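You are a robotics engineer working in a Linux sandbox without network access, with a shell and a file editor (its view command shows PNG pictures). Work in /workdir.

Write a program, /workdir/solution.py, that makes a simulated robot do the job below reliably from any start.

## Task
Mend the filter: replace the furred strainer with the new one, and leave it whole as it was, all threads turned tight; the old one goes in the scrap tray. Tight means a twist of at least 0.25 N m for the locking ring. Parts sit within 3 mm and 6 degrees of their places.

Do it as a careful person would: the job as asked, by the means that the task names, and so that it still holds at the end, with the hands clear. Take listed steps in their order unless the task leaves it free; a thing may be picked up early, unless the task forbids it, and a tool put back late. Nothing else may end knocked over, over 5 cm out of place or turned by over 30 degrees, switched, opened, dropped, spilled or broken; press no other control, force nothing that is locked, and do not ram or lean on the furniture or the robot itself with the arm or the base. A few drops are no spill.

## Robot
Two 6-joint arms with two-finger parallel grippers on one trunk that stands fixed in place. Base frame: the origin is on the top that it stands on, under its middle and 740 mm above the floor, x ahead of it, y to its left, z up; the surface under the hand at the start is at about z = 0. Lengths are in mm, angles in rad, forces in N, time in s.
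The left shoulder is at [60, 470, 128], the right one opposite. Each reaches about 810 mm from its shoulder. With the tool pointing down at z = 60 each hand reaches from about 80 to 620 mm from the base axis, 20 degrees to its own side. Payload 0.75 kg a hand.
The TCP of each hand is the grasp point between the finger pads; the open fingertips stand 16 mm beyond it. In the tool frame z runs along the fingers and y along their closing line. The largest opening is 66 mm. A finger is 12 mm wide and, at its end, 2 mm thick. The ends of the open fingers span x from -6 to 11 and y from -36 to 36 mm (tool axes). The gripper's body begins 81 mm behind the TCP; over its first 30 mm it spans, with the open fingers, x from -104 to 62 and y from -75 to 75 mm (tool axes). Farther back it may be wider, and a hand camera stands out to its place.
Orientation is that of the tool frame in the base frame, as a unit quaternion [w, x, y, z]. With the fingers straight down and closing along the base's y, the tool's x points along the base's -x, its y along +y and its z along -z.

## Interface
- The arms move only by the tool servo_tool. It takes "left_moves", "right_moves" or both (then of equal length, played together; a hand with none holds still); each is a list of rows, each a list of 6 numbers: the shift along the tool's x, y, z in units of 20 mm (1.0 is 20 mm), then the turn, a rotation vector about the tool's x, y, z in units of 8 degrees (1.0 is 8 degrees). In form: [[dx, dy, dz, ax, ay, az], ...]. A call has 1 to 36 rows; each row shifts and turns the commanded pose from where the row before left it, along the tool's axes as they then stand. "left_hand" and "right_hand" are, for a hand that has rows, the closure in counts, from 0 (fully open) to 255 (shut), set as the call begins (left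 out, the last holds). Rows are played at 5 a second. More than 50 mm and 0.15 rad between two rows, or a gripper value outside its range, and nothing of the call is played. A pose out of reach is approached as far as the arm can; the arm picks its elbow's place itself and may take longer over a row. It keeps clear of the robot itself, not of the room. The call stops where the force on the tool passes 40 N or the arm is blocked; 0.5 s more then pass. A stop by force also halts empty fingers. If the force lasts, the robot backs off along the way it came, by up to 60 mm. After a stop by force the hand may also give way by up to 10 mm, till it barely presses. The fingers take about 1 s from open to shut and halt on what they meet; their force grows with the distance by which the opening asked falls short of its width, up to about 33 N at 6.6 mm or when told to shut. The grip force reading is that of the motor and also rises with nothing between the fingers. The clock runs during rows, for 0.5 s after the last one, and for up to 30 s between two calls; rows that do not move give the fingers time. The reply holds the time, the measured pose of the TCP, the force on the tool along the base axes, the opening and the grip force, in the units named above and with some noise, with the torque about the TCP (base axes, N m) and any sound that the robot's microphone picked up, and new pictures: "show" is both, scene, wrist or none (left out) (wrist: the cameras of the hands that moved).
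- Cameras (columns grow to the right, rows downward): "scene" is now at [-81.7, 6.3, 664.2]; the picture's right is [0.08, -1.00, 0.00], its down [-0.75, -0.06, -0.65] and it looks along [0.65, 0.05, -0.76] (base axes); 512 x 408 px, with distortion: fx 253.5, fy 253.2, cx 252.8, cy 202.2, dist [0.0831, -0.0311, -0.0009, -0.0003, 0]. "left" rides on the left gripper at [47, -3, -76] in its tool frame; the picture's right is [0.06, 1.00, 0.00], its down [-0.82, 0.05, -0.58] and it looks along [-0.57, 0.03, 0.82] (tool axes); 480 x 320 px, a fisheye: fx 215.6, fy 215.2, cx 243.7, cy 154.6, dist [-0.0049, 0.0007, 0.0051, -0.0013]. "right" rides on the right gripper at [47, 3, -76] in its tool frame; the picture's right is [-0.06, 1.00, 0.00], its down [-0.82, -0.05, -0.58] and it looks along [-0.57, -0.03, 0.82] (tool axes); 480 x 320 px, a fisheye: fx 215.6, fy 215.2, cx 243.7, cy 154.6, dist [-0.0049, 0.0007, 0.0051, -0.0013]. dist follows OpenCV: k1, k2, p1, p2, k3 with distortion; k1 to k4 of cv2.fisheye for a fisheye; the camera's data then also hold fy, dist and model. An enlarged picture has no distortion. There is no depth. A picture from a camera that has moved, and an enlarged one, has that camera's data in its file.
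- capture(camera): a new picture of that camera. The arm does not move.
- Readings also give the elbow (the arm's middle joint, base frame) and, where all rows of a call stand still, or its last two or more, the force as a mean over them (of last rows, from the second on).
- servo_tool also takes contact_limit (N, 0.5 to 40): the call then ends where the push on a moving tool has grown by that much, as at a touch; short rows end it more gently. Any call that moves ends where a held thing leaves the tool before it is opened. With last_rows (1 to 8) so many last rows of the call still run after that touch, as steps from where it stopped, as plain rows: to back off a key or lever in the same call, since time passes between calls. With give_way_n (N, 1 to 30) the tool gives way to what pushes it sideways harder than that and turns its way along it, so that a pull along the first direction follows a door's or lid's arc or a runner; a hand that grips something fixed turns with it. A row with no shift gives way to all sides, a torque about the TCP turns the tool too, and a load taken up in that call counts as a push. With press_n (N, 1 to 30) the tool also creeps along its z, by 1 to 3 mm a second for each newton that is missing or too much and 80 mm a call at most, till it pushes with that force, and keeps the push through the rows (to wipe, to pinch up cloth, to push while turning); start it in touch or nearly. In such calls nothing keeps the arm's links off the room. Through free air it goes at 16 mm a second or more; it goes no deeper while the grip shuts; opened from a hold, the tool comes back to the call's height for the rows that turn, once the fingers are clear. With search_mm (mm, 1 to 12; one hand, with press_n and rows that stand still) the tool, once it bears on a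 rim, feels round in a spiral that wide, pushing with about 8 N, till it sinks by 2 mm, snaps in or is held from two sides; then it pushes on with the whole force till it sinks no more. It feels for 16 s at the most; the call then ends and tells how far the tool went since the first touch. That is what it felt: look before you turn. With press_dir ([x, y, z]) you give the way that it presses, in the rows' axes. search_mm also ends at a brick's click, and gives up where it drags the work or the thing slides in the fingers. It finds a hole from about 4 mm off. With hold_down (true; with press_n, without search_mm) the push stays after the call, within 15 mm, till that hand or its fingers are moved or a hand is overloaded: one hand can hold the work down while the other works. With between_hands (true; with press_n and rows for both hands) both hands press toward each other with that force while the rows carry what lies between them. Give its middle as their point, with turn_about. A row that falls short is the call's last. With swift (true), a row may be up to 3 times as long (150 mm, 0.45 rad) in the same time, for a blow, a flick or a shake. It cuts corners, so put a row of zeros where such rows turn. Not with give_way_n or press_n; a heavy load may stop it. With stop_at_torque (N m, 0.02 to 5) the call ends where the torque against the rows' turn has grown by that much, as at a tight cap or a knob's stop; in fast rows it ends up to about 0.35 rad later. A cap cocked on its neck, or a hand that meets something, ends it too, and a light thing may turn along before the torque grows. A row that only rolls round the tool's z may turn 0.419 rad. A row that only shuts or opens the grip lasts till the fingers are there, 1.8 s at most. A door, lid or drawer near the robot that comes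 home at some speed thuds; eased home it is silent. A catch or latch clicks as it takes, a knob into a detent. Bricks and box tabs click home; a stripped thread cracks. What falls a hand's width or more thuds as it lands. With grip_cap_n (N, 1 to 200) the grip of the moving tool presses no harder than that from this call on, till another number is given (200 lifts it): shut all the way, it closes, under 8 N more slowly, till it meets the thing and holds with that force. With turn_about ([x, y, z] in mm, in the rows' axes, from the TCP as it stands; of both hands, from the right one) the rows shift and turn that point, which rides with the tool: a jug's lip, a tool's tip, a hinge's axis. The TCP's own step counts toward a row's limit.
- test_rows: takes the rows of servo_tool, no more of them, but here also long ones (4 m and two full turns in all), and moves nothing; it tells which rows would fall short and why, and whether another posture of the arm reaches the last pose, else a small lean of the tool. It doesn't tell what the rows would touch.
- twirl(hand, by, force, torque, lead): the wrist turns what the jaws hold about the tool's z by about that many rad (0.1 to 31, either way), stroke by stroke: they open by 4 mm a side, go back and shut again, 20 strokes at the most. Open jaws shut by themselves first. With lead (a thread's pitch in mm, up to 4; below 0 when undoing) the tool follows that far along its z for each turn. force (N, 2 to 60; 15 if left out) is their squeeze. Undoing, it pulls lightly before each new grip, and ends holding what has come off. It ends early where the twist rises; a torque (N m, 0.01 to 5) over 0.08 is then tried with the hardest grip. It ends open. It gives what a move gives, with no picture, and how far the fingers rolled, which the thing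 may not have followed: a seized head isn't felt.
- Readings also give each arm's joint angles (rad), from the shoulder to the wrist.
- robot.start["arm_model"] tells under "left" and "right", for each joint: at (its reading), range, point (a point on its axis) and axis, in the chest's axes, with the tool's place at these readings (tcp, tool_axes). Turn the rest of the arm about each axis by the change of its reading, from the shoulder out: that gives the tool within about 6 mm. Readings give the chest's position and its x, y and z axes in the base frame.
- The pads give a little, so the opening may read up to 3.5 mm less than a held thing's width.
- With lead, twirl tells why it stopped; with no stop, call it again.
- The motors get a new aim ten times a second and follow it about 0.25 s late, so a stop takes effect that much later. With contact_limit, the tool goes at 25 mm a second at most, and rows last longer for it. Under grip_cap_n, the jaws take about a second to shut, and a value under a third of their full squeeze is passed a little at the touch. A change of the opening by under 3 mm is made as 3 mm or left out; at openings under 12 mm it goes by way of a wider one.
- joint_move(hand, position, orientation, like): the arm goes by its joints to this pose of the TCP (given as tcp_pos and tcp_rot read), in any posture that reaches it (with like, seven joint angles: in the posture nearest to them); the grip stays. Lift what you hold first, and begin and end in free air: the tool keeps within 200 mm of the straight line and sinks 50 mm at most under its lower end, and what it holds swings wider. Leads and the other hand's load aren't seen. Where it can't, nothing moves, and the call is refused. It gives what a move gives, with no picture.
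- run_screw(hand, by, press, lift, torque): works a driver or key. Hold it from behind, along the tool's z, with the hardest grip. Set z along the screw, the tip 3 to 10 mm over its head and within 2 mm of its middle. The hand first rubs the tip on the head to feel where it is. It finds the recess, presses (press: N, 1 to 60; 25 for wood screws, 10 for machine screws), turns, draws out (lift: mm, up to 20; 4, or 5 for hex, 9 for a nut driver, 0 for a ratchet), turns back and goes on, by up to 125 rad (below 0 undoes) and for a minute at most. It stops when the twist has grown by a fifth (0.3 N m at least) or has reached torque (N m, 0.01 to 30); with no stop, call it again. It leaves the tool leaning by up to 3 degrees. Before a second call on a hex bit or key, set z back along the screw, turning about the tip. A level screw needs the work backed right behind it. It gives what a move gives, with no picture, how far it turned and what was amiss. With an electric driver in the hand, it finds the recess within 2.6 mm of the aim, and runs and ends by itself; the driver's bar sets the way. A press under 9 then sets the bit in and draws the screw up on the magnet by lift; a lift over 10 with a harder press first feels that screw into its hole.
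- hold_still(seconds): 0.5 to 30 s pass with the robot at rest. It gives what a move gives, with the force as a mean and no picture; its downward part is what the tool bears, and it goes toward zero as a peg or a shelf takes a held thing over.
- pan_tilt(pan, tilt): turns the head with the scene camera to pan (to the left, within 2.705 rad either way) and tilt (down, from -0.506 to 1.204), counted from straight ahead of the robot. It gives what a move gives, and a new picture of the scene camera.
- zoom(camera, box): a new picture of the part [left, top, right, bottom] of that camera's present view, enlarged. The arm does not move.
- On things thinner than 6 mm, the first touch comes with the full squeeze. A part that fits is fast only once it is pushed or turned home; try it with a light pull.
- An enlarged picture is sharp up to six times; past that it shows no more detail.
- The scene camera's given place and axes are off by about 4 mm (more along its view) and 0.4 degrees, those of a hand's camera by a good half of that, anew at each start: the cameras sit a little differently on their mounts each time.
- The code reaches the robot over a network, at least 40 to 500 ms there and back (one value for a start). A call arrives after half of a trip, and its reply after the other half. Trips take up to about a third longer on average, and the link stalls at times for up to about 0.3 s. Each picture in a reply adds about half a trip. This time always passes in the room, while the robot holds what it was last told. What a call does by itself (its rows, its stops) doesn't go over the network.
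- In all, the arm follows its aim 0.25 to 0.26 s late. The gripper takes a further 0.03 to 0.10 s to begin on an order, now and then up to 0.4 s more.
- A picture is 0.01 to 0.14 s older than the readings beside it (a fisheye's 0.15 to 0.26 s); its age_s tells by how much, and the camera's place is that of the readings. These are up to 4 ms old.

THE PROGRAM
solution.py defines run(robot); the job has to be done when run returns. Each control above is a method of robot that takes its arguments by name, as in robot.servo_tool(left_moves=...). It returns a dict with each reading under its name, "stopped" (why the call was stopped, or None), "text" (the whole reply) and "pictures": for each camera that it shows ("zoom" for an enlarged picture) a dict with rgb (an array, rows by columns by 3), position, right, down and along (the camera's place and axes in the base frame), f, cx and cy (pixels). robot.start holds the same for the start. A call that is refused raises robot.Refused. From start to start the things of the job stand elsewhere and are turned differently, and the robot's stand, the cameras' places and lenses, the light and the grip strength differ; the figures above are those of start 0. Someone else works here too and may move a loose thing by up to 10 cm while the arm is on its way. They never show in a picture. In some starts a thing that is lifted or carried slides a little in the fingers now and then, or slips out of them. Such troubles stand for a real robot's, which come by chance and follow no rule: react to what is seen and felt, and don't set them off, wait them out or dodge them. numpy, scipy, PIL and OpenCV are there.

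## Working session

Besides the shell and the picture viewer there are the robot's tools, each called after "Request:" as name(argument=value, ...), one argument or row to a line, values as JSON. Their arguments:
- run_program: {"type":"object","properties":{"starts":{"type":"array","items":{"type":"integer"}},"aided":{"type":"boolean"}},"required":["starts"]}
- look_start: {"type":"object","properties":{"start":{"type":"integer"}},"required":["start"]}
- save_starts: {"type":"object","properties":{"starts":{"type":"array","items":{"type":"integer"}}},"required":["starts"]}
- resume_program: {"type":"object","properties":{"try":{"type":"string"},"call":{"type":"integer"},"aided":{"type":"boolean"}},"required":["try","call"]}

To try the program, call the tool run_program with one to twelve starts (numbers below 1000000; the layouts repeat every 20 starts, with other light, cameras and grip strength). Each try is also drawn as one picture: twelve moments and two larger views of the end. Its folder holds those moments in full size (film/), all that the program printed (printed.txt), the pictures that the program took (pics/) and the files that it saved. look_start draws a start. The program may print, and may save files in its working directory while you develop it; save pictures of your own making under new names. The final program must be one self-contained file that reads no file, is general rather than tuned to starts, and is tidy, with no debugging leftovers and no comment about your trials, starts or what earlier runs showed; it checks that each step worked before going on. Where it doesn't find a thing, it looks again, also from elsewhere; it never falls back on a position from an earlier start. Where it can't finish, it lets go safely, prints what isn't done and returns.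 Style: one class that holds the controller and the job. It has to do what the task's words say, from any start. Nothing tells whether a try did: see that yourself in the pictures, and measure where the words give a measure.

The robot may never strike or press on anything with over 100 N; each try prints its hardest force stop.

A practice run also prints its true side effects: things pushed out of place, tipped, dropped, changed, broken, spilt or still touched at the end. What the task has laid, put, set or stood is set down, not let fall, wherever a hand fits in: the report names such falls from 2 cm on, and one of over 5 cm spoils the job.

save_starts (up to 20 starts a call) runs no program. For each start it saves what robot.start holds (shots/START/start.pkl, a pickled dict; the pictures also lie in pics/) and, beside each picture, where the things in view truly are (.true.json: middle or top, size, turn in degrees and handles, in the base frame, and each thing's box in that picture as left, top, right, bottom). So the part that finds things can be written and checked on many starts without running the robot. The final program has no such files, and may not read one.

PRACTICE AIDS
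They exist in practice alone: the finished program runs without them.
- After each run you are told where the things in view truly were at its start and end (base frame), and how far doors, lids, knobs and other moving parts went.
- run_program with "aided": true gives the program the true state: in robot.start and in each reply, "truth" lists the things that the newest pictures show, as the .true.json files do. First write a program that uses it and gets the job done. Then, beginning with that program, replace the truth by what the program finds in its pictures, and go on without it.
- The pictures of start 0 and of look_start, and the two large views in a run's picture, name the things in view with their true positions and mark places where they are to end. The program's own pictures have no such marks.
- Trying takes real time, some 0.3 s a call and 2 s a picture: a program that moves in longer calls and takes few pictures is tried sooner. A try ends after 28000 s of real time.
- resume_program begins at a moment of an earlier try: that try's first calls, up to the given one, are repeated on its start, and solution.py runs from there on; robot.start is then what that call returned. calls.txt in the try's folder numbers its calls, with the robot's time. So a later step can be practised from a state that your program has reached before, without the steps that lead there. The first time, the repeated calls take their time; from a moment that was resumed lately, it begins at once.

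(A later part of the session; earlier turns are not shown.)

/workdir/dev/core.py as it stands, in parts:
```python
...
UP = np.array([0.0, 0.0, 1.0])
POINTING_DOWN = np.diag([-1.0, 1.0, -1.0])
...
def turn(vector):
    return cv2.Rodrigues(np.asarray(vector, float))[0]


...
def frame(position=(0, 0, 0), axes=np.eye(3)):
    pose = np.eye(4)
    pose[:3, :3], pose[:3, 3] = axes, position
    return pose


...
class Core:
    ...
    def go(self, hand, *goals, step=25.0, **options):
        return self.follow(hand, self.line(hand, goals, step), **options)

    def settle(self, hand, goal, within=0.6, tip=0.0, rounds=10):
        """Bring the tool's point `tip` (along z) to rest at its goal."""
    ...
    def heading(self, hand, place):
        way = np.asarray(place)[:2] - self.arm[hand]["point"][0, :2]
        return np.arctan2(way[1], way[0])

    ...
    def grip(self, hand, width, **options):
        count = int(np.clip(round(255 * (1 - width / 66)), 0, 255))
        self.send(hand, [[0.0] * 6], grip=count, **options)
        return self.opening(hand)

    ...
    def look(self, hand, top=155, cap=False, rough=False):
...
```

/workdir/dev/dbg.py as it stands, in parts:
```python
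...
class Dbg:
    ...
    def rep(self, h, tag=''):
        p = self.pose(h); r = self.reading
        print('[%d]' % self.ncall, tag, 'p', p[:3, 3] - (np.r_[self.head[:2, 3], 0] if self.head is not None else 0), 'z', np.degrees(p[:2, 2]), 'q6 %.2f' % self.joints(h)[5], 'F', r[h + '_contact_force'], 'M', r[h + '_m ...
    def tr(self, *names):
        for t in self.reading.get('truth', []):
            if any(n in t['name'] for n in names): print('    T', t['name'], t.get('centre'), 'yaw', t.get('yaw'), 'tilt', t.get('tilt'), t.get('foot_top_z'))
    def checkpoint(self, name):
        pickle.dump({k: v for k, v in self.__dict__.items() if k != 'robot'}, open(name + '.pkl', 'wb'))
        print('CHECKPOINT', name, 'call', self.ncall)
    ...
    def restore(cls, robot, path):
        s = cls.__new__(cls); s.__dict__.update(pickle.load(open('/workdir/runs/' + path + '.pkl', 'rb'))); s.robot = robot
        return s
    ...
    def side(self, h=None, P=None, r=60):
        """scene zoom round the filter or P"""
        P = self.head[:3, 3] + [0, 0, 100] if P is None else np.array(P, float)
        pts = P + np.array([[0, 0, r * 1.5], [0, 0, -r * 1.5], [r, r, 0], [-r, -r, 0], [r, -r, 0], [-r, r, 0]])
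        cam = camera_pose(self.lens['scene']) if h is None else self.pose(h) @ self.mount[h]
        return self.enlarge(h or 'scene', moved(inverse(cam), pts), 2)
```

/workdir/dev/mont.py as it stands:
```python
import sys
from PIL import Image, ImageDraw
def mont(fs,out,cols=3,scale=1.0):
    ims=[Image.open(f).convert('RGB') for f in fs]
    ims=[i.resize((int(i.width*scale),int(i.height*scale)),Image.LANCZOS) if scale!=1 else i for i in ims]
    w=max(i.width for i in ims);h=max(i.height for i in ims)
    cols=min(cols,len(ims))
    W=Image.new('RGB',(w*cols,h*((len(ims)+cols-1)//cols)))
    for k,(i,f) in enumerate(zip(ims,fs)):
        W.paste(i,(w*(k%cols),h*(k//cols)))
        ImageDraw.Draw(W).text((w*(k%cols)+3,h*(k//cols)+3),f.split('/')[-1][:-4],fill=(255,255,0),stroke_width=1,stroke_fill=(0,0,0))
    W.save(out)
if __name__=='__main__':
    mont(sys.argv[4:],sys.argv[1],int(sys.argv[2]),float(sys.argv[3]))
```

```bash
cd /workdir; R=runs/008_start6; grep -v 'centring' $R/printed.txt | head -34 | cut -c1-150;  python3 dev/mont.py /tmp/b.png 3 1 $(ls $R/pics/*zoom.png | tail -6)
```

```text
[2] mount left [-0.26 -1.37  0.29 -0.43 -0.06  0.23] 80 0.95 dbg/002_1.jpg
[3] look left [-3.15 -2.45  5.01 -1.32 -0.47 -0.53] 88 0.89 dbg/003_2.jpg
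[5] look left [0.47 0.23 0.43 0.28 0.09 0.05] 87 0.88 dbg/005_3.jpg
[7] mount right [-1.88  4.78 -1.32  0.01  0.06  0.32] 84 1.0 dbg/007_4.jpg
[8] look right [ 4.64 -4.08  0.76 -2.6   0.49  2.94] 96 0.92 dbg/008_5.jpg
[10] look right [-1.83 -3.09 -0.26  0.63  0.43  0.16] 44 0.73 dbg/010_6.jpg
[12] look right [-1.34 -1.21  4.04  1.32  0.36  0.59] 43 0.58 dbg/012_7.jpg
[13] settle 0 [ 0.87 -0.1  -0.62] 0.22 
[14] look right [-0.38  0.59 -0.85  0.23 -0.33  0.33] 41 0.56 dbg/014_8.jpg
[15] settle 1 [-0.45 -0.67 -0.07] 0.41 
[15]  p [-3.65 -1.77 66.42] z [31.83 19.06] q6 1.46 F [0.0, 2.1, -1.0] M [0.0, -0.03, -0.06] op 65.9 0.1
CHECKPOINT atring call 16
[17] shut p [-2.2  -3.58 65.42] z [31.84 18.87] q6 1.46 F [1.2, 5.5, 0.2] M [-0.15, -0.13, -0.13] op 56.8 33.1
[19] -0.57 p [-2.13 -3.61 65.49] z [31.43 19.28] q6 1.44 F [0.7, 4.3, -0.2] M [0.09, -0.05, -0.33] op 56.8 32.7
    T inlet filter head [272.0, -14.0, 36.0] yaw -104.0 tilt 0 [0.0, 71.0]
    T locking ring [272.0, -14.0, 55.0] yaw -103.0 tilt 0 [45.0, 64.0]
[20] -0.54 p [-2.06 -3.53 65.63] z [30.61 20.11] q6 1.39 F [-0.5, 1.8, 0.0] M [0.16, -0.02, -0.3] op 56.8 32.6
    T inlet filter head [272.0, -14.0, 36.0] yaw -104.0 tilt 0 [0.0, 71.0]
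    T locking ring [272.0, -14.0, 55.0] yaw -101.0 tilt 0 [45.0, 64.0]
[21] -0.51 p [-2.18 -3.72 65.66] z [30.07 21.44] q6 1.37 F [0.4, 5.2, 0.1] M [-0.12, 0.06, -0.23] op 56.8 32.8
    T inlet filter head [272.0, -14.0, 36.0] yaw -104.0 tilt 0 [0.0, 71.0]
    T locking ring [272.0, -14.0, 55.0] yaw -99.0 tilt 0 [45.0, 64.0]
[22] -0.48 p [-2.1  -3.62 65.7 ] z [29.35 22.11] q6 1.33 F [1.2, 4.6, 0.7] M [0.17, 0.02, -0.13] op 56.8 32.4
    T inlet filter head [272.0, -14.0, 36.0] yaw -104.0 tilt 0 [0.0, 71.0]
    T locking ring [272.0, -14.0, 55.0] yaw -98.0 tilt 0 [45.0, 64.0]
[23] -0.45 p [-2.04 -3.74 65.76] z [28.77 22.97] q6 1.30 F [-0.5, 0.3, 1.4] M [-0.14, 0.02, -0.13] op 56.8 33.0
    T inlet filter head [272.0, -14.0, 36.0] yaw -104.0 tilt 0 [0.0, 71.0]
    T locking ring [272.0, -14.0, 55.0] yaw -96.0 tilt 0 [45.0, 64.0]
[24] -0.42 p [-2.   -3.74 65.98] z [27.95 23.88] q6 1.26 F [-0.2, 1.8, 3.2] M [-0.22, 0.03, -0.14] op 56.8 33.3
    T inlet filter head [272.0, -14.0, 36.0] yaw -104.0 tilt 0 [0.0, 71.0]
    T locking ring [272.0, -14.0, 55.0] yaw -94.0 tilt 0 [45.0, 64.0]
[25] -0.35 p [-1.96 -3.83 66.45] z [26.61 25.77] q6 1.19 F [0.2, 1.8, 1.1] M [-0.07, 0.13, -0.14] op 56.8 33.4
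    T inlet filter head [272.0, -14.0, 36.0] yaw -104.0 tilt 0 [0.0, 71.0]
    T locking ring [272.0, -14.0, 55.0] yaw -90.0 tilt 0 [45.0, 64.0]
```

View /tmp/b.png

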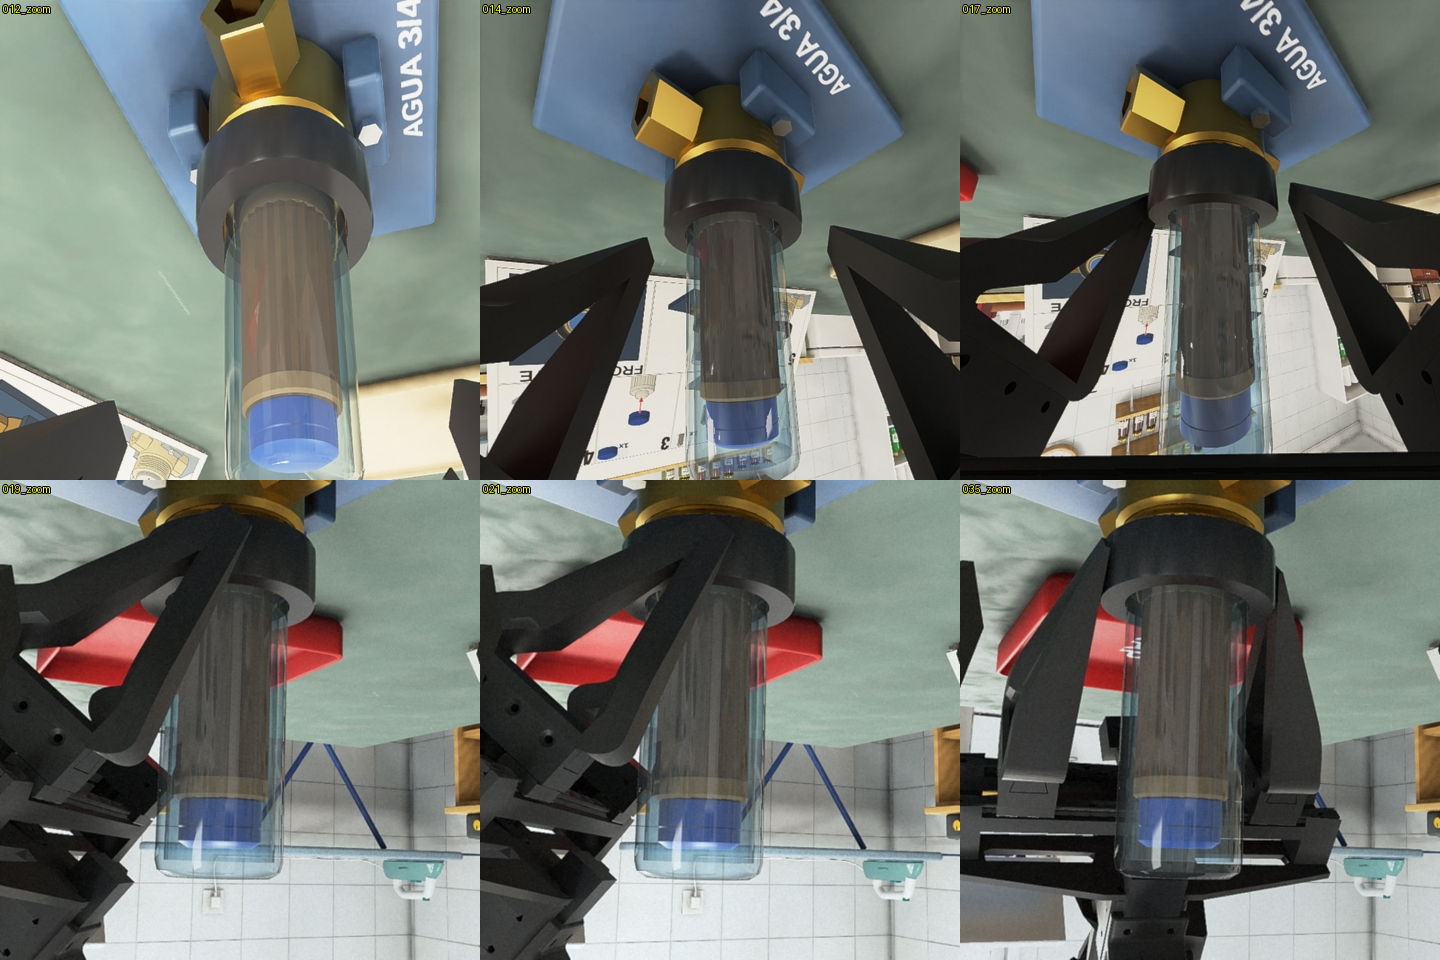

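```bash
cd /workdir; cat > dev/e7.py <<'EOF'
class D(Dbg,Core):
    def at_ring(d,h,psi,z=56,back=0,lean=np.radians(35)):
        c=np.r_[d.head[:2,3],z]
        R=turn(UP*(d.heading(h,c)+psi))
        axes=R@turn([0,-lean,0])@POINTING_DOWN
        return frame(c-axes@[3,0,11+back],axes)
def run(robot):
    d=D.restore(robot,'008_start6/atring'); h='right'
    d.go(h,d.at_ring(h,-.6,z=58))
    z=58
    for k in range(12):
        d.go(h,*[d.at_ring(h,p,z) for p in np.linspace(-.6 if k==0 else .9,-.9,20 if k else 4)])
        d.settle(h,d.at_ring(h,-.9,z),1.5)
        d.grip(h,0); d.rep(h,'shut')
        d.go(h,*[d.at_ring(h,p,z+.5*(p+.9)) for p in np.linspace(-.9,.9,20)],free=False); d.rep(h,'turned')
        d.grip(h,66); d.side('left',r=45); d.tr('ring','head','bowl')
        z=d.truth['locking ring']['centre'][2]+3
        t=d.truth['inlet filter head']; 
        if np.abs(np.array(t['centre'][:2])-d.head[:2,3]).max()>1.5: d.head[:2,3]=t['centre'][:2]
        d.checkpoint('s%d'%k)
EOF
cat dev/core.py dev/dbg.py dev/e7.py > solution.py
```

```text
(no output)
```

Request:
resume_program(
  try="008_start6",
  call=16,
  aided=true,
)

```text
start 6: the program ran to its end; ended at 194 s after 65 calls; force stops 0; side effects: none; picture: runs/009_start6/film.png
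truly, at the start (base frame, mm): inlet filter head middle [272.0, -14.0, 36.0], turned -104.0 degrees; new strainer middle [252.0, 274.0, 43.0], turned -99.0 degrees; centring cap middle [272.0, -14.0, 136.0], turned -104.0 degrees; filter bowl middle [272.0, -14.0, 103.0], turned -104.0 degrees; locking ring middle [272.0, -14.0, 54.0], turned -104.0 degrees; furred strainer middle [272.0, -14.0, 97.0], turned -104.0 degrees; scrap top [337.0, -236.0, 4.0], turned -90.0 degrees; scrap tray middle [337.0, -236.0, 13.0], turned -90.0 degrees; cartridge tray middle [320.0, 319.0, 7.0], turned -99.0 degrees; filter leaflet middle [610.0, 48.0, 133.0], turned -90.0 degrees
truly, at the end (base frame, mm): inlet filter head middle [271.0, -14.0, 36.0], turned -103.0 degrees; new strainer middle [252.0, 274.0, 43.0], turned -99.0 degrees; centring cap middle [271.0, -14.0, 136.0], turned -103.0 degrees; filter bowl middle [271.0, -14.0, 103.0], turned -103.0 degrees; locking ring middle [271.0, -14.0, 61.0], turned 50.0 degrees; furred strainer middle [271.0, -14.0, 97.0], turned -103.0 degrees; scrap top [337.0, -236.0, 4.0], turned -90.0 degrees; scrap tray middle [337.0, -236.0, 13.0], turned -90.0 degrees; cartridge tray middle [320.0, 319.0, 7.0], turned -99.0 degrees; filter leaflet middle [610.0, 48.0, 133.0], turned -90.0 degrees
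0 [128.0, 143.0]
    T filter bowl [271.0, -14.0, 103.0] yaw -104.0 tilt 0 [54.0, 152.0]
    T locking ring [271.0, -14.0, 59.0] yaw -15.0 tilt 0 [49.0, 68.0]
CHECKPOINT s7 call 61
[62] settle 0 [ 0.12  1.34 -0.41] 0.5 
[63] shut p [-3.09 -3.05 72.96] z [31.96  7.13] q6 1.51 F [-1.8, -5.2, 3.2] M [-0.06, 0.03, 0.04] op 56.6 33.1
[64] turned p [ 4.84 -5.04 74.13] z [-14.1   29.18] q6 -1.50 F [-4.0, -6.6, 0.8] M [0.15, -0.67, -0.13] op 56.6 31.5
    T inlet filter head [271.0, -14.0, 36.0] yaw -103.0 tilt 0 [0.0, 71.0]
    T centring cap [271.0, -14.0, 136.0] yaw -103.0 tilt 0 [128.0, 143.0]
    T filter bowl [271.0, -14.0, 103.0] yaw -104.0 tilt 0 [54.0, 152.0]
    T locking ring [271.0, -14.0, 60.0] yaw 87.0 tilt 0 [50.0, 69.0]
CHECKPOINT s8 call 66
[67] settle 0 [-0.11 -0.47  1.36] 0.24 
[68] shut p [-1.28 -2.94 71.96] z [32.15  6.9 ] q6 1.52 F [0.5, -3.9, 0.3] M [0.02, -0.02, 0.03] op 56.2 32.7
[69] turned p [ 4.05 -4.26 74.82] z [-13.7   29.41] q6 -1.51 F [-3.9, -4.1, -2.3] M [0.48, -0.9, -0.15] op 56.2 32.8
    T inlet filter head [271.0, -14.0, 36.0] yaw -103.0 tilt 0 [0.0, 71.0]
    T centring cap [271.0, -15.0, 136.0] yaw -103.0 tilt 0 [128.0, 143.0]
    T filter bowl [270.0, -14.0, 103.0] yaw -103.0 tilt 0 [54.0, 152.0]
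    T locking ring [271.0, -14.0, 60.0] yaw -164.0 tilt 0 [51.0, 70.0]
CHECKPOINT s9 call 71
[72] settle 0 [ 0.6   0.32 -0.7 ] 0.2 
[73] shut p [-2.68 -3.34 74.53] z [31.99  7.2 ] q6 1.51 F [-0.5, -7.0, 1.3] M [0.04, 0.03, 0.12] op 56.8 32.8
[74] turned p [ 4.73 -4.74 76.62] z [-14.21  29.67] q6 -1.50 F [-3.6, -4.3, 1.9] M [0.03, -0.04, -0.07] op 56.8 32.0
    T inlet filter head [271.0, -14.0, 36.0] yaw -103.0 tilt 0 [0.0, 71.0]
    T centring cap [271.0, -14.0, 136.0] yaw -103.0 tilt 0 [128.0, 143.0]
    T filter bowl [270.0, -14.0, 103.0] yaw -103.0 tilt 0 [54.0, 152.0]
    T locking ring [271.0, -15.0, 61.0] yaw -56.0 tilt 0 [51.0, 70.0]
CHECKPOINT s10 call 76
[77] settle 0 [ 0.11  0.14 -1.1 ] 0.1 
[78] shut p [-2.28 -2.46 75.64] z [32.    7.23] q6 1.50 F [-0.9, -7.3, 2.5] M [0.01, -0.01, 0.02] op 57.2 33.3
[79] turned p [ 4.65 -4.17 78.43] z [-14.42  29.52] q6 -1.49 F [-3.8, -6.3, 2.7] M [0.01, -0.04, -0.1] op 57.2 32.9
    T inlet filter head [271.0, -14.0, 36.0] yaw -103.0 tilt 0 [0.0, 71.0]
    T centring cap [271.0, -14.0, 136.0] yaw -103.0 tilt 0 [128.0, 143.0]
    T filter bowl [271.0, -14.0, 103.0] yaw -103.0 tilt 0 [54.0, 152.0]
    T locking ring [271.0, -14.0, 61.0] yaw 50.0 tilt 0 [51.0, 70.0]
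CHECKPOINT s11 call 81
```

```bash
cd /workdir; R=runs/009_start6; grep -E 'ring \[|turned|shut' $R/printed.txt | grep -v centring | cut -c1-130 | head -25;  python3 dev/mont.py /tmp/b.png 3 1 $(ls $R/pics/*zoom.png | tail -12 | sed -n '2p;5p;8p;10,12p')
```

```text
[20] shut p [-1.9  -2.76 68.19] z [31.81  6.97] q6 1.52 F [-4.1, -6.9, 5.7] M [0.07, 0.03, -0.02] op 56.8 33.1
[21] turned p [ 5.24 -4.53 69.88] z [-14.19  29.45] q6 -1.52 F [-4.2, -6.7, 0.4] M [0.3, -0.57, -0.08] op 56.8 32.6
    T locking ring [271.0, -14.0, 55.0] yaw 1.0 tilt 0 [46.0, 65.0]
[25] shut p [-1.69 -2.75 69.48] z [32.04  6.95] q6 1.52 F [-1.0, -6.1, -0.1] M [0.23, 0.02, 0.12] op 57.0 32.4
[26] turned p [ 5.05 -4.24 71.25] z [-14.18  29.4 ] q6 -1.52 F [-4.1, -5.6, 2.1] M [0.17, -0.6, -0.08] op 56.8 32.0
    T locking ring [271.0, -14.0, 56.0] yaw 91.0 tilt 0 [46.0, 65.0]
[30] shut p [-3.37 -3.02 68.1 ] z [32.1   6.88] q6 1.53 F [-2.2, -4.7, 3.8] M [-0.42, 0.05, -0.07] op 56.8 33.0
[31] turned p [ 5.8  -5.96 70.44] z [-13.73  29.45] q6 -1.53 F [-3.2, -5.9, -0.3] M [0.19, -0.71, -0.11] op 56.6 32.7
    T locking ring [271.0, -14.0, 56.0] yaw 179.0 tilt 0 [47.0, 66.0]
[35] shut p [-1.37 -2.55 71.37] z [32.21  7.11] q6 1.52 F [-2.0, -6.7, 3.7] M [-0.16, 0.08, 0.14] op 56.2 32.9
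[36] turned p [ 5.12 -4.33 73.34] z [-13.73  29.8 ] q6 -1.53 F [-3.9, -6.1, 2.9] M [0.4, -0.82, -0.06] op 56.2 32.9
    T locking ring [271.0, -14.0, 57.0] yaw -74.0 tilt 0 [47.0, 66.0]
[40] shut p [-2.09 -2.75 70.29] z [32.14  6.96] q6 1.53 F [-2.0, -9.0, 1.6] M [0.31, 0.06, 0.12] op 56.8 32.4
[41] turned p [ 5.32 -4.84 72.74] z [-13.91  29.63] q6 -1.53 F [-3.8, -4.5, 1.3] M [0.39, -0.64, -0.1] op 56.6 33.0
    T locking ring [271.0, -14.0, 57.0] yaw 35.0 tilt 0 [48.0, 67.0]
[45] shut p [-1.09 -2.45 70.07] z [31.81  7.05] q6 1.51 F [-1.6, -6.6, 2.2] M [-0.07, 0.0, 0.06] op 57.0 33.3
[46] turned p [ 4.45 -4.33 71.94] z [-13.69  29.69] q6 -1.52 F [-1.6, -1.3, -0.5] M [0.07, -0.38, -0.11] op 57.0 32.9
    T locking ring [271.0, -14.0, 58.0] yaw 142.0 tilt 0 [48.0, 67.0]
[50] shut p [-2.98 -3.04 72.38] z [32.21  7.15] q6 1.52 F [-0.2, -6.8, 1.5] M [0.1, 0.01, 0.11] op 56.4 32.5
[51] turned p [ 4.93 -4.97 74.14] z [-13.95  29.26] q6 -1.51 F [-4.9, -8.8, 2.5] M [0.47, -0.8, -0.15] op 56.2 31.9
    T locking ring [271.0, -14.0, 58.0] yaw -116.0 tilt 0 [49.0, 68.0]
[58] shut p [-2.68 -2.74 72.16] z [32.03  7.13] q6 1.50 F [2.1, 2.7, 0.3] M [0.03, -0.08, -0.12] op 57.2 31.8
[59] turned p [ 4.93 -5.15 74.03] z [-13.8   29.42] q6 -1.51 F [-2.9, -4.4, 0.7] M [0.38, -0.65, -0.12] op 57.2 32.8
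    T locking ring [271.0, -14.0, 59.0] yaw -15.0 tilt 0 [49.0, 68.0]
[63] shut p [-3.09 -3.05 72.96] z [31.96  7.13] q6 1.51 F [-1.8, -5.2, 3.2] M [-0.06, 0.03, 0.04] op 56.6 33.1
```

View /tmp/b.png

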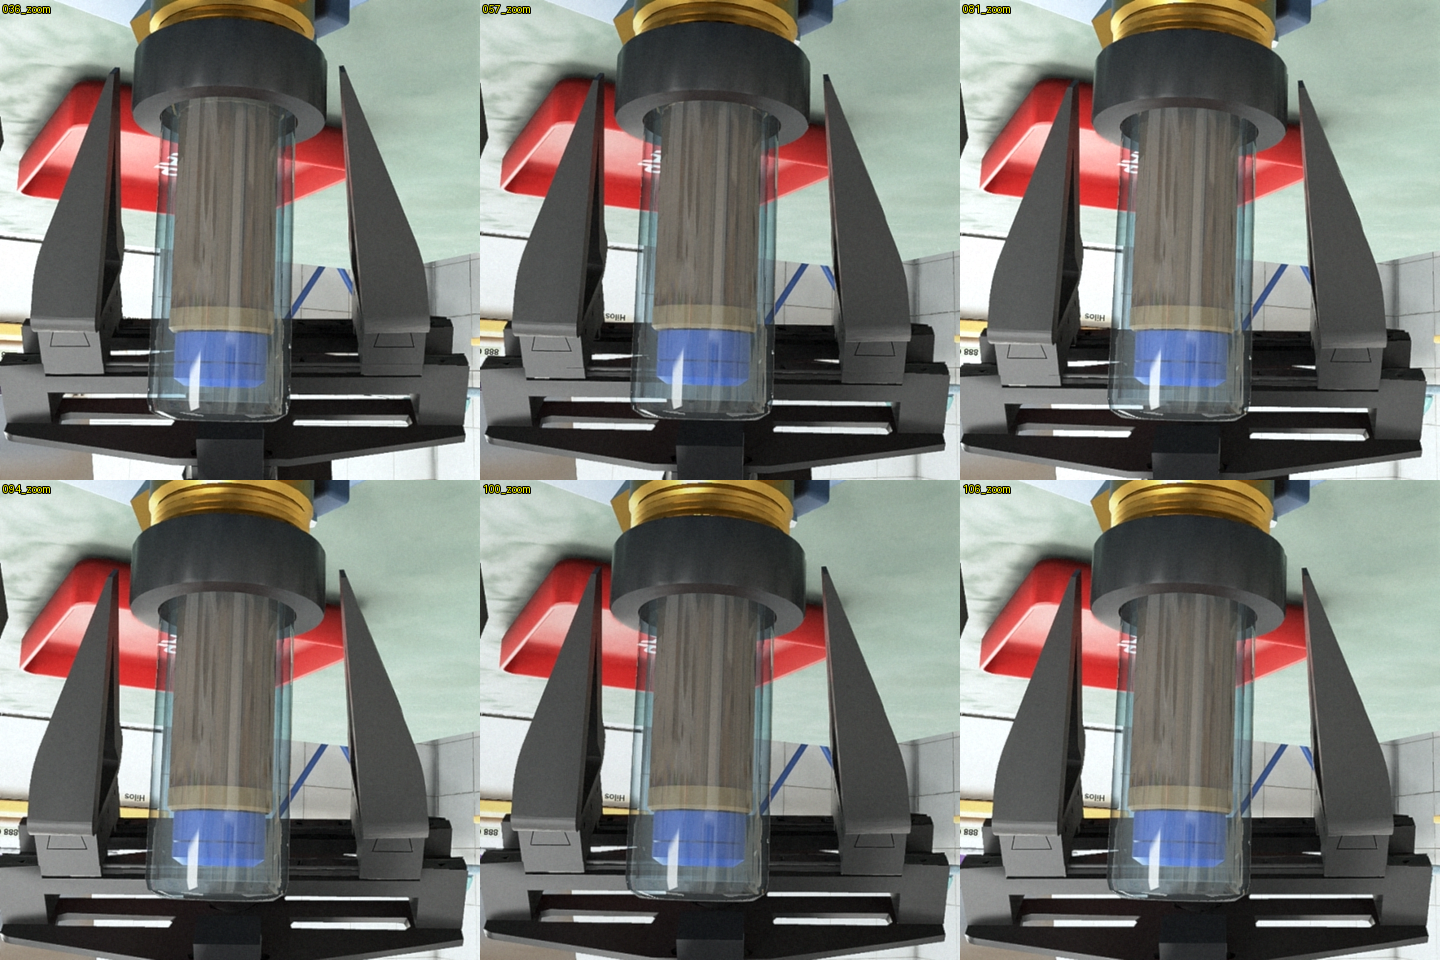

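```bash
cd /workdir
cat > dev/e8.py <<'EOF'
class D(Dbg,Core):
    def at(d,h,c,psi=0,back=0,lean=np.radians(35)):
        c=np.array(c,float)
        R=turn(UP*(d.heading(h,c)+psi))
        axes=R@turn([0,-lean,0])@POINTING_DOWN
        return frame(c-axes@[3,0,11+back],axes)
    def ax(d,z): return np.r_[d.head[:2,3],z]
def run(robot):
    d=D.restore(robot,'009_start6/s11'); h='right'
    d.go(h,*[d.at(h,d.ax(64),p) for p in np.linspace(.9,0,10)])
    d.go(h,d.at(h,d.ax(90),back=10),d.at(h,d.ax(125),back=0)); d.look(h,cap=True)
    d.settle(h,d.at(h,d.ax(125)),.8); d.look(h,cap=True);d.settle(h,d.at(h,d.ax(125)),.8);d.rep(h)
    d.grip(h,0); d.rep(h,'shut'); d.tr('ring','bowl','head','cap','furred')
    for z in (128,132,138,150,170,200,225):
        d.go(h,d.at(h,d.ax(z)),free=z>140,step=6); d.rep(h,z); d.side('left',d.ax(z/2+50),r=55); d.tr('ring','bowl','cap','furred')
    d.checkpoint('lifted')
    d.side(h,d.ax(120),r=60)
    spot=np.array([130,-130,0.])
    d.go(h,d.at(h,spot+UP*225),d.at(h,spot+UP*100))
    for z in (90,84,80,76,72,68,64):
        d.go(h,d.at(h,spot+UP*z),free=z>83,step=4); d.rep(h,z); d.side(None,spot+UP*50); d.tr('ring','bowl')
    d.side(h,spot+UP*40,r=50)
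    d.grip(h,66); d.go(h,d.at(h,spot+UP*72,back=60)); d.side(h,spot+UP*40,r=50);d.tr('ring','bowl')
    d.go(h,d.at(h,spot+UP*200,back=30))
    d.checkpoint('parked')
EOF
cat dev/core.py dev/dbg.py dev/e8.py > solution.py
```

```text
(no output)
```

Request:
resume_program(
  try="009_start6",
  call=81,
  aided=true,
)

```text
start 6: the program ran to its end; ended at 235 s after 45 calls; force stops 0; side effects: none; picture: runs/010_start6/film.png
truly, at the start (base frame, mm): inlet filter head middle [272.0, -14.0, 36.0], turned -104.0 degrees; new strainer middle [252.0, 274.0, 43.0], turned -99.0 degrees; centring cap middle [272.0, -14.0, 136.0], turned -104.0 degrees; filter bowl middle [272.0, -14.0, 103.0], turned -104.0 degrees; locking ring middle [272.0, -14.0, 54.0], turned -104.0 degrees; furred strainer middle [272.0, -14.0, 97.0], turned -104.0 degrees; scrap top [337.0, -236.0, 4.0], turned -90.0 degrees; scrap tray middle [337.0, -236.0, 13.0], turned -90.0 degrees; cartridge tray middle [320.0, 319.0, 7.0], turned -99.0 degrees; filter leaflet middle [610.0, 48.0, 133.0], turned -90.0 degrees
truly, at the end (base frame, mm): inlet filter head middle [271.0, -14.0, 36.0], turned -103.0 degrees; new strainer middle [252.0, 274.0, 43.0], turned -99.0 degrees; centring cap middle [270.0, -14.0, 136.0], turned -103.0 degrees; filter bowl middle [131.0, -128.0, 49.0], turned -90.0 degrees; locking ring middle [131.0, -129.0, 10.0], turned 64.0 degrees; furred strainer middle [270.0, -14.0, 97.0], turned -103.0 degrees; scrap top [337.0, -236.0, 4.0], turned -90.0 degrees; cartridge tray middle [320.0, 319.0, 7.0], turned -99.0 degrees; scrap tray middle [337.0, -236.0, 13.0], turned -90.0 degrees; filter leaflet middle [610.0, 48.0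, 133.0], turned -90.0 degrees
.21] q6 -0.00 F [-0.8, 0.1, 1.8] M [-0.11, -0.01, -0.02] op 38.4 33.0
    T centring cap [270.0, -14.0, 136.0] yaw -103.0 tilt 0 [128.0, 143.0]
    T filter bowl [132.0, -134.0, 66.0] yaw -90.0 tilt 0 [17.0, 116.0]
    T locking ring [132.0, -135.0, 18.0] yaw 63.0 tilt 0 [8.0, 28.0]
[110] 84 p [-141.2  -121.01   94.76] z [ 6.68 32.21] q6 -0.01 F [0.0, 0.5, 1.0] M [-0.1, -0.01, 0.02] op 38.4 32.8
    T centring cap [270.0, -14.0, 136.0] yaw -103.0 tilt 0 [128.0, 143.0]
    T filter bowl [132.0, -134.0, 61.0] yaw -90.0 tilt 0 [12.0, 110.0]
    T locking ring [131.0, -135.0, 12.0] yaw 63.0 tilt 0 [3.0, 22.0]
[112] 80 p [-142.54 -119.92   90.15] z [ 6.62 32.36] q6 -0.01 F [-0.4, -0.6, 0.8] M [0.05, 0.02, 0.0] op 38.4 33.3
    T centring cap [270.0, -14.0, 136.0] yaw -103.0 tilt 0 [128.0, 143.0]
    T filter bowl [131.0, -133.0, 56.0] yaw -90.0 tilt 0 [7.0, 105.0]
    T locking ring [131.0, -133.0, 10.0] yaw 64.0 tilt 0 [0.0, 19.0]
[114] 76 p [-142.82 -119.51   86.42] z [ 6.51 32.26] q6 -0.01 F [-0.7, 0.3, 1.6] M [-0.04, 0.01, -0.02] op 38.4 32.8
    T centring cap [270.0, -14.0, 136.0] yaw -103.0 tilt 0 [128.0, 143.0]
    T filter bowl [130.0, -132.0, 53.0] yaw -90.0 tilt 0 [4.0, 102.0]
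    T locking ring [131.0, -133.0, 10.0] yaw 64.0 tilt 0 [0.0, 19.0]
[116] 72 p [-143.12 -119.65   82.74] z [ 6.47 32.38] q6 -0.02 F [0.1, -0.2, 3.4] M [-0.11, 0.02, -0.01] op 38.4 33.3
    T centring cap [270.0, -14.0, 136.0] yaw -103.0 tilt 0 [128.0, 143.0]
    T filter bowl [130.0, -133.0, 49.0] yaw -90.0 tilt 0 [0.0, 98.0]
    T locking ring [131.0, -133.0, 10.0] yaw 64.0 tilt 0 [0.0, 19.0]
[118] 68 p [-142.87 -116.34   82.71] z [ 6.47 33.1 ] q6 -0.03 F [-0.3, -3.8, 10.0] M [-0.31, -0.02, -0.05] op 38.4 32.9
    T centring cap [270.0, -14.0, 136.0] yaw -103.0 tilt 0 [128.0, 143.0]
    T filter bowl [130.0, -129.0, 49.0] yaw -89.0 tilt 0 [0.0, 98.0]
    T locking ring [130.0, -130.0, 10.0] yaw 64.0 tilt 0 [0.0, 19.0]
[120] 64 p [-142.42 -115.3    82.54] z [ 6.93 33.54] q6 0.01 F [-0.2, -4.9, 12.2] M [-0.25, 0.39, 0.09] op 38.4 33.3
    T centring cap [270.0, -14.0, 136.0] yaw -103.0 tilt 0 [128.0, 143.0]
    T filter bowl [131.0, -128.0, 49.0] yaw -90.0 tilt 0 [0.0, 98.0]
    T locking ring [131.0, -129.0, 10.0] yaw 64.0 tilt 0 [0.0, 19.0]
    T centring cap [270.0, -14.0, 136.0] yaw -103.0 tilt 0 [128.0, 143.0]
    T filter bowl [131.0, -128.0, 49.0] yaw -90.0 tilt 0 [0.0, 98.0]
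    T locking ring [131.0, -129.0, 10.0] yaw 64.0 tilt 0 [0.0, 19.0]
CHECKPOINT parked call 126
```

```bash
cd /workdir; R=runs/010_start6; grep -v -E 'centring|furred' $R/printed.txt | cut -c1-130 | head -34;  python3 dev/mont.py /tmp/b.png 3 1 $(ls $R/pics/*zoom.png | tail -19 | sed -n '2p;7,8p;10p;18,19p')
```

```text
[84] look right [-2.11  2.   -3.95 -0.79  0.47 -0.34] 31 0.58 dbg/084_9.jpg
[87] settle 3 [ 0.59 -0.08  0.81] 0.32 
[88] look right [ 0.81  1.56  0.98 -0.64  0.28 -0.14] 42 0.81 dbg/088_10.jpg
[90] settle 2 [ 0.03 -0.29  0.12] 0.23 
[90]  p [ -1.65  -3.2  135.61] z [13.96 29.94] q6 0.00 F [1.6, 2.6, -0.6] M [0.1, -0.04, -0.08] op 65.9 0.1
[91] shut p [ -1.65  -4.19 136.13] z [14.04 29.98] q6 0.00 F [2.1, 3.9, 0.1] M [-0.08, 0.02, 0.03] op 38.4 33.2
    T inlet filter head [271.0, -14.0, 36.0] yaw -103.0 tilt 0 [0.0, 71.0]
    T filter bowl [271.0, -14.0, 103.0] yaw -103.0 tilt 0 [54.0, 152.0]
    T locking ring [271.0, -14.0, 61.0] yaw 50.0 tilt 0 [51.0, 70.0]
[92] 128 p [ -1.49  -3.11 139.63] z [13.78 30.03] q6 -0.01 F [-0.9, 0.9, -2.7] M [0.04, -0.06, -0.02] op 38.4 33.1
    T filter bowl [271.0, -13.0, 106.0] yaw -103.0 tilt 0 [57.0, 156.0]
    T locking ring [271.0, -14.0, 61.0] yaw 50.0 tilt 0 [51.0, 70.0]
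[94] 132 p [ -0.76  -3.21 143.1 ] z [14.1 29.8] q6 0.00 F [0.8, -0.1, -2.7] M [0.04, -0.04, 0.03] op 38.4 32.8
    T filter bowl [271.0, -14.0, 110.0] yaw -103.0 tilt 0 [61.0, 159.0]
    T locking ring [271.0, -14.0, 62.0] yaw 51.0 tilt 0 [52.0, 71.0]
[96] 138 p [ -2.52  -1.59 149.59] z [13.74 30.2 ] q6 -0.01 F [-0.4, 0.7, -3.6] M [0.07, -0.03, -0.04] op 38.4 32.9
    T filter bowl [270.0, -12.0, 117.0] yaw -103.0 tilt 0 [67.0, 166.0]
    T locking ring [269.0, -12.0, 68.0] yaw 51.0 tilt 0 [58.0, 78.0]
[98] 150 p [ -1.48  -3.44 162.8 ] z [14.08 30.06] q6 -0.00 F [-0.3, 0.4, -3.6] M [0.07, -0.03, 0.04] op 38.4 32.7
    T filter bowl [271.0, -14.0, 130.0] yaw -103.0 tilt 0 [80.0, 179.0]
    T locking ring [270.0, -14.0, 81.0] yaw 51.0 tilt 0 [71.0, 91.0]
[100] 170 p [ -2.07  -2.95 178.83] z [13.68 29.65] q6 0.00 F [0.8, 0.5, -3.4] M [0.05, -0.05, 0.0] op 38.4 32.7
    T filter bowl [270.0, -13.0, 146.0] yaw -103.0 tilt 1 [96.0, 195.0]
    T locking ring [269.0, -14.0, 97.0] yaw 51.0 tilt 1 [87.0, 107.0]
[102] 200 p [ -1.42  -3.87 210.95] z [13.71 29.74] q6 -0.01 F [-0.9, 0.5, -1.9] M [-0.01, 0.01, -0.02] op 38.4 32.8
    T filter bowl [271.0, -14.0, 177.0] yaw -103.0 tilt 0 [128.0, 227.0]
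    T locking ring [270.0, -14.0, 129.0] yaw 51.0 tilt 0 [119.0, 139.0]
[104] 225 p [ -2.34  -3.19 235.51] z [14.11 29.89] q6 0.01 F [0.9, 0.2, -3.0] M [0.08, -0.05, 0.02] op 38.4 33.3
    T filter bowl [270.0, -13.0, 202.0] yaw -103.0 tilt 0 [153.0, 251.0]
    T locking ring [270.0, -13.0, 153.0] yaw 51.0 tilt 0 [144.0, 163.0]
CHECKPOINT lifted call 105
[108] 90 p [-141.32 -121.55  100.6 ] z [ 6.85 32.21] q6 -0.00 F [-0.8, 0.1, 1.8] M [-0.11, -0.01, -0.02] op 38.4 33.0
    T filter bowl [132.0, -134.0, 66.0] yaw -90.0 tilt 0 [17.0, 116.0]
    T locking ring [132.0, -135.0, 18.0] yaw 63.0 tilt 0 [8.0, 28.0]
```

View /tmp/b.png

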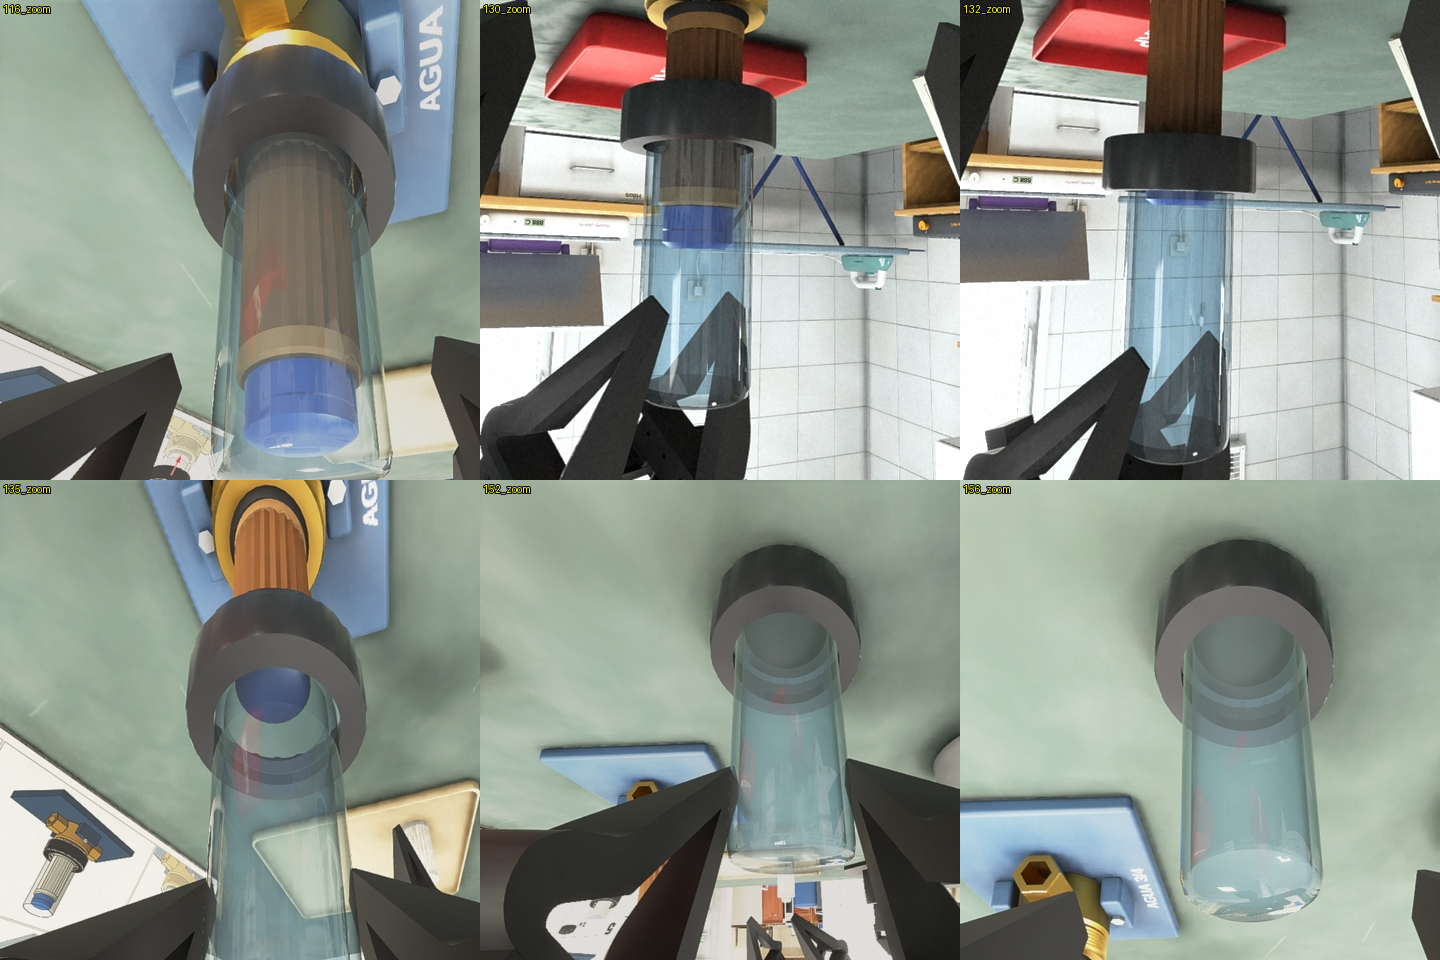

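```bash
cd /workdir
cat > dev/e9.py <<'EOF'
class D(Dbg,Core):
    def at(d,h,c,psi=0,back=0,lean=np.radians(35)):
        c=np.array(c,float)
        R=turn(UP*(d.heading(h,c)+psi))
        axes=R@turn([0,-lean,0])@POINTING_DOWN
        return frame(c-axes@[3,0,11+back],axes)
    def ax(d,z): return np.r_[d.head[:2,3],z]
def run(robot):
    d=D.restore(robot,'010_start6/parked'); h='right'
    d.go(h,d.at(h,d.ax(200),back=30),d.at(h,d.ax(160),back=20)); d.look(h,cap=True,top=140)
    d.settle(h,d.at(h,d.ax(139)),.8); d.look(h,cap=True,top=140);d.settle(h,d.at(h,d.ax(139)),.8);d.rep(h)
    d.side('left',d.ax(125),r=20)
    d.grip(h,0); d.rep(h,'shut')
    for z in (141,144,148,155,170):
        d.go(h,d.at(h,d.ax(z)),free=False,step=3); d.rep(h,z); d.side('left',d.ax(135),r=25); d.tr('cap','furred')
    d.side(h,d.ax(150),r=20)
    d.checkpoint('capoff')
    spot=np.array([210,-140,0.])
    d.go(h,d.at(h,spot+UP*170),d.at(h,spot+UP*30));d.go(h,d.at(h,spot+UP*9),step=3);d.rep(h);d.side(None,spot,r=30); d.tr('cap')
    d.grip(h,50); d.go(h,d.at(h,spot+UP*9,back=40)); d.side(h,spot,r=20);d.tr('cap')
    d.go(h,d.at(h,spot+UP*170),d.at(h,d.ax(160),back=20),grip=0);d.look(h,top=140)
    d.settle(h,d.at(h,d.ax(115)),.8); d.look(h,top=140);d.settle(h,d.at(h,d.ax(115)),.8);d.rep(h)
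    d.grip(h,0); d.rep(h,'shut')
    for z in (117,120,124,130,150):
        d.go(h,d.at(h,d.ax(z)),free=False,step=3); d.rep(h,z); d.side('left',d.ax(70),r=25); d.tr('head','furred')
    d.side(h,d.ax(90),r=35)
    d.checkpoint('oldoff')
EOF
cat dev/core.py dev/dbg.py dev/e9.py > solution.py
```

```text
(no output)
```

Request:
resume_program(
  try="010_start6",
  call=126,
  aided=true,
)

```text
start 6: the program crashed; ended at 276 s after 38 calls; force stops 0; side effects: none; picture: runs/011_start6/film.png
truly, at the start (base frame, mm): inlet filter head middle [272.0, -14.0, 36.0], turned -104.0 degrees; new strainer middle [252.0, 274.0, 43.0], turned -99.0 degrees; centring cap middle [272.0, -14.0, 136.0], turned -104.0 degrees; filter bowl middle [272.0, -14.0, 103.0], turned -104.0 degrees; locking ring middle [272.0, -14.0, 54.0], turned -104.0 degrees; furred strainer middle [272.0, -14.0, 97.0], turned -104.0 degrees; scrap top [337.0, -236.0, 4.0], turned -90.0 degrees; scrap tray middle [337.0, -236.0, 13.0], turned -90.0 degrees; cartridge tray middle [320.0, 319.0, 7.0], turned -99.0 degrees; filter leaflet middle [610.0, 48.0, 133.0], turned -90.0 degrees
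truly, at the end (base frame, mm): inlet filter head middle [271.0, -14.0, 36.0], turned -103.0 degrees; new strainer middle [252.0, 274.0, 43.0], turned -99.0 degrees; centring cap middle [215.0, -124.0, 8.0], turned -103.0 degrees; filter bowl middle [79.0, -99.0, 49.0], turned -102.0 degrees; locking ring middle [79.0, -99.0, 10.0], turned 55.0 degrees; furred strainer middle [270.0, -14.0, 97.0], turned -103.0 degrees; cartridge tray middle [320.0, 319.0, 7.0], turned -99.0 degrees; scrap tray middle [337.0, -236.0, 13.0], turned -90.0 degrees; filter leaflet middle [610.0, 48.0, 133.0], turned -90.0 degrees
 furred strainer [270.0, -14.0, 97.0] yaw -103.0 tilt 1 [58.0, 137.0]
[147] 144 p [ -2.1   -3.71 154.75] z [13.72 29.96] q6 -0.00 F [0.0, 0.9, -2.1] M [0.12, 0.02, 0.0] op 24.5 33.1
    T centring cap [269.0, -14.0, 139.0] yaw -103.0 tilt 1 [131.0, 147.0]
    T furred strainer [270.0, -14.0, 97.0] yaw -103.0 tilt 1 [58.0, 136.0]
[149] 148 p [ -1.87  -4.37 159.6 ] z [13.85 29.87] q6 0.00 F [0.1, 0.1, -2.8] M [0.05, -0.07, 0.04] op 24.5 32.8
    T centring cap [270.0, -15.0, 144.0] yaw -103.0 tilt 1 [136.0, 152.0]
    T furred strainer [270.0, -14.0, 97.0] yaw -103.0 tilt 1 [58.0, 136.0]
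[151] 155 p [ -2.14  -4.   166.32] z [13.94 29.99] q6 0.00 F [0.6, 0.8, -3.7] M [0.06, 0.04, 0.0] op 24.5 32.6
    T centring cap [269.0, -15.0, 151.0] yaw -103.0 tilt 1 [143.0, 158.0]
    T furred strainer [270.0, -14.0, 97.0] yaw -103.0 tilt 1 [58.0, 136.0]
[153] 170 p [ -0.56  -2.59 180.85] z [13.7  30.07] q6 -0.01 F [0.0, 1.0, -2.9] M [0.09, -0.05, -0.06] op 24.5 32.7
    T centring cap [271.0, -13.0, 165.0] yaw -102.0 tilt 1 [158.0, 173.0]
    T furred strainer [270.0, -14.0, 97.0] yaw -103.0 tilt 1 [58.0, 136.0]
CHECKPOINT capoff call 155
[157]  p [ -60.23 -121.45   32.95] z [14.47 31.86] q6 0.06 F [-3.6, -7.9, 22.9] M [0.4, 1.66, 0.66] op 24.5 33.1
    T centring cap [211.0, -133.0, 18.0] yaw -103.0 tilt 2 [10.0, 26.0]
    T centring cap [215.0, -124.0, 8.0] yaw -103.0 tilt 0 [0.0, 15.0]
[163] look right [-5.36 -2.11 -1.82  0.16 -0.18 -0.14] 69 0.92 dbg/163_13.jpg
Traceback (most recent call last):
  File "solution.py", line 464, in run
    d.settle(h,d.at(h,d.ax(115)),.8); d.look(h,top=140);d.settle(h,d.at(h,d.ax(115)),.8);d.rep(h)
    ~~~~~~~~^^^^^^^^^^^^^^^^^^^^^^^^
  File "solution.py", line 329, in settle
    self.go(hand, goal)
    ~~~~~~~^^^^^^^^^^^^
  File "solution.py", line 311, in go
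    return self.follow(hand, self.line(hand, goals, step), **options)
                             ~~~~~~~~~^^^^^^^^^^^^^^^^^^^
  File "solution.py", line 305, in line
    assert miss < 1, ("out of reach", goal, miss)
           ^^^^^^^^
AssertionError: ('out of reach', array([[ -0.35,  -0.91,   0.24, 270.38],
       [ -0.74,   0.42,   0.52, -17.49],
       [ -0.57,   0.  ,  -0.82, 125.73],
       [  0.  ,   0.  ,   0.  ,   1.  ]]), np.float64(12.764140433016935))
```

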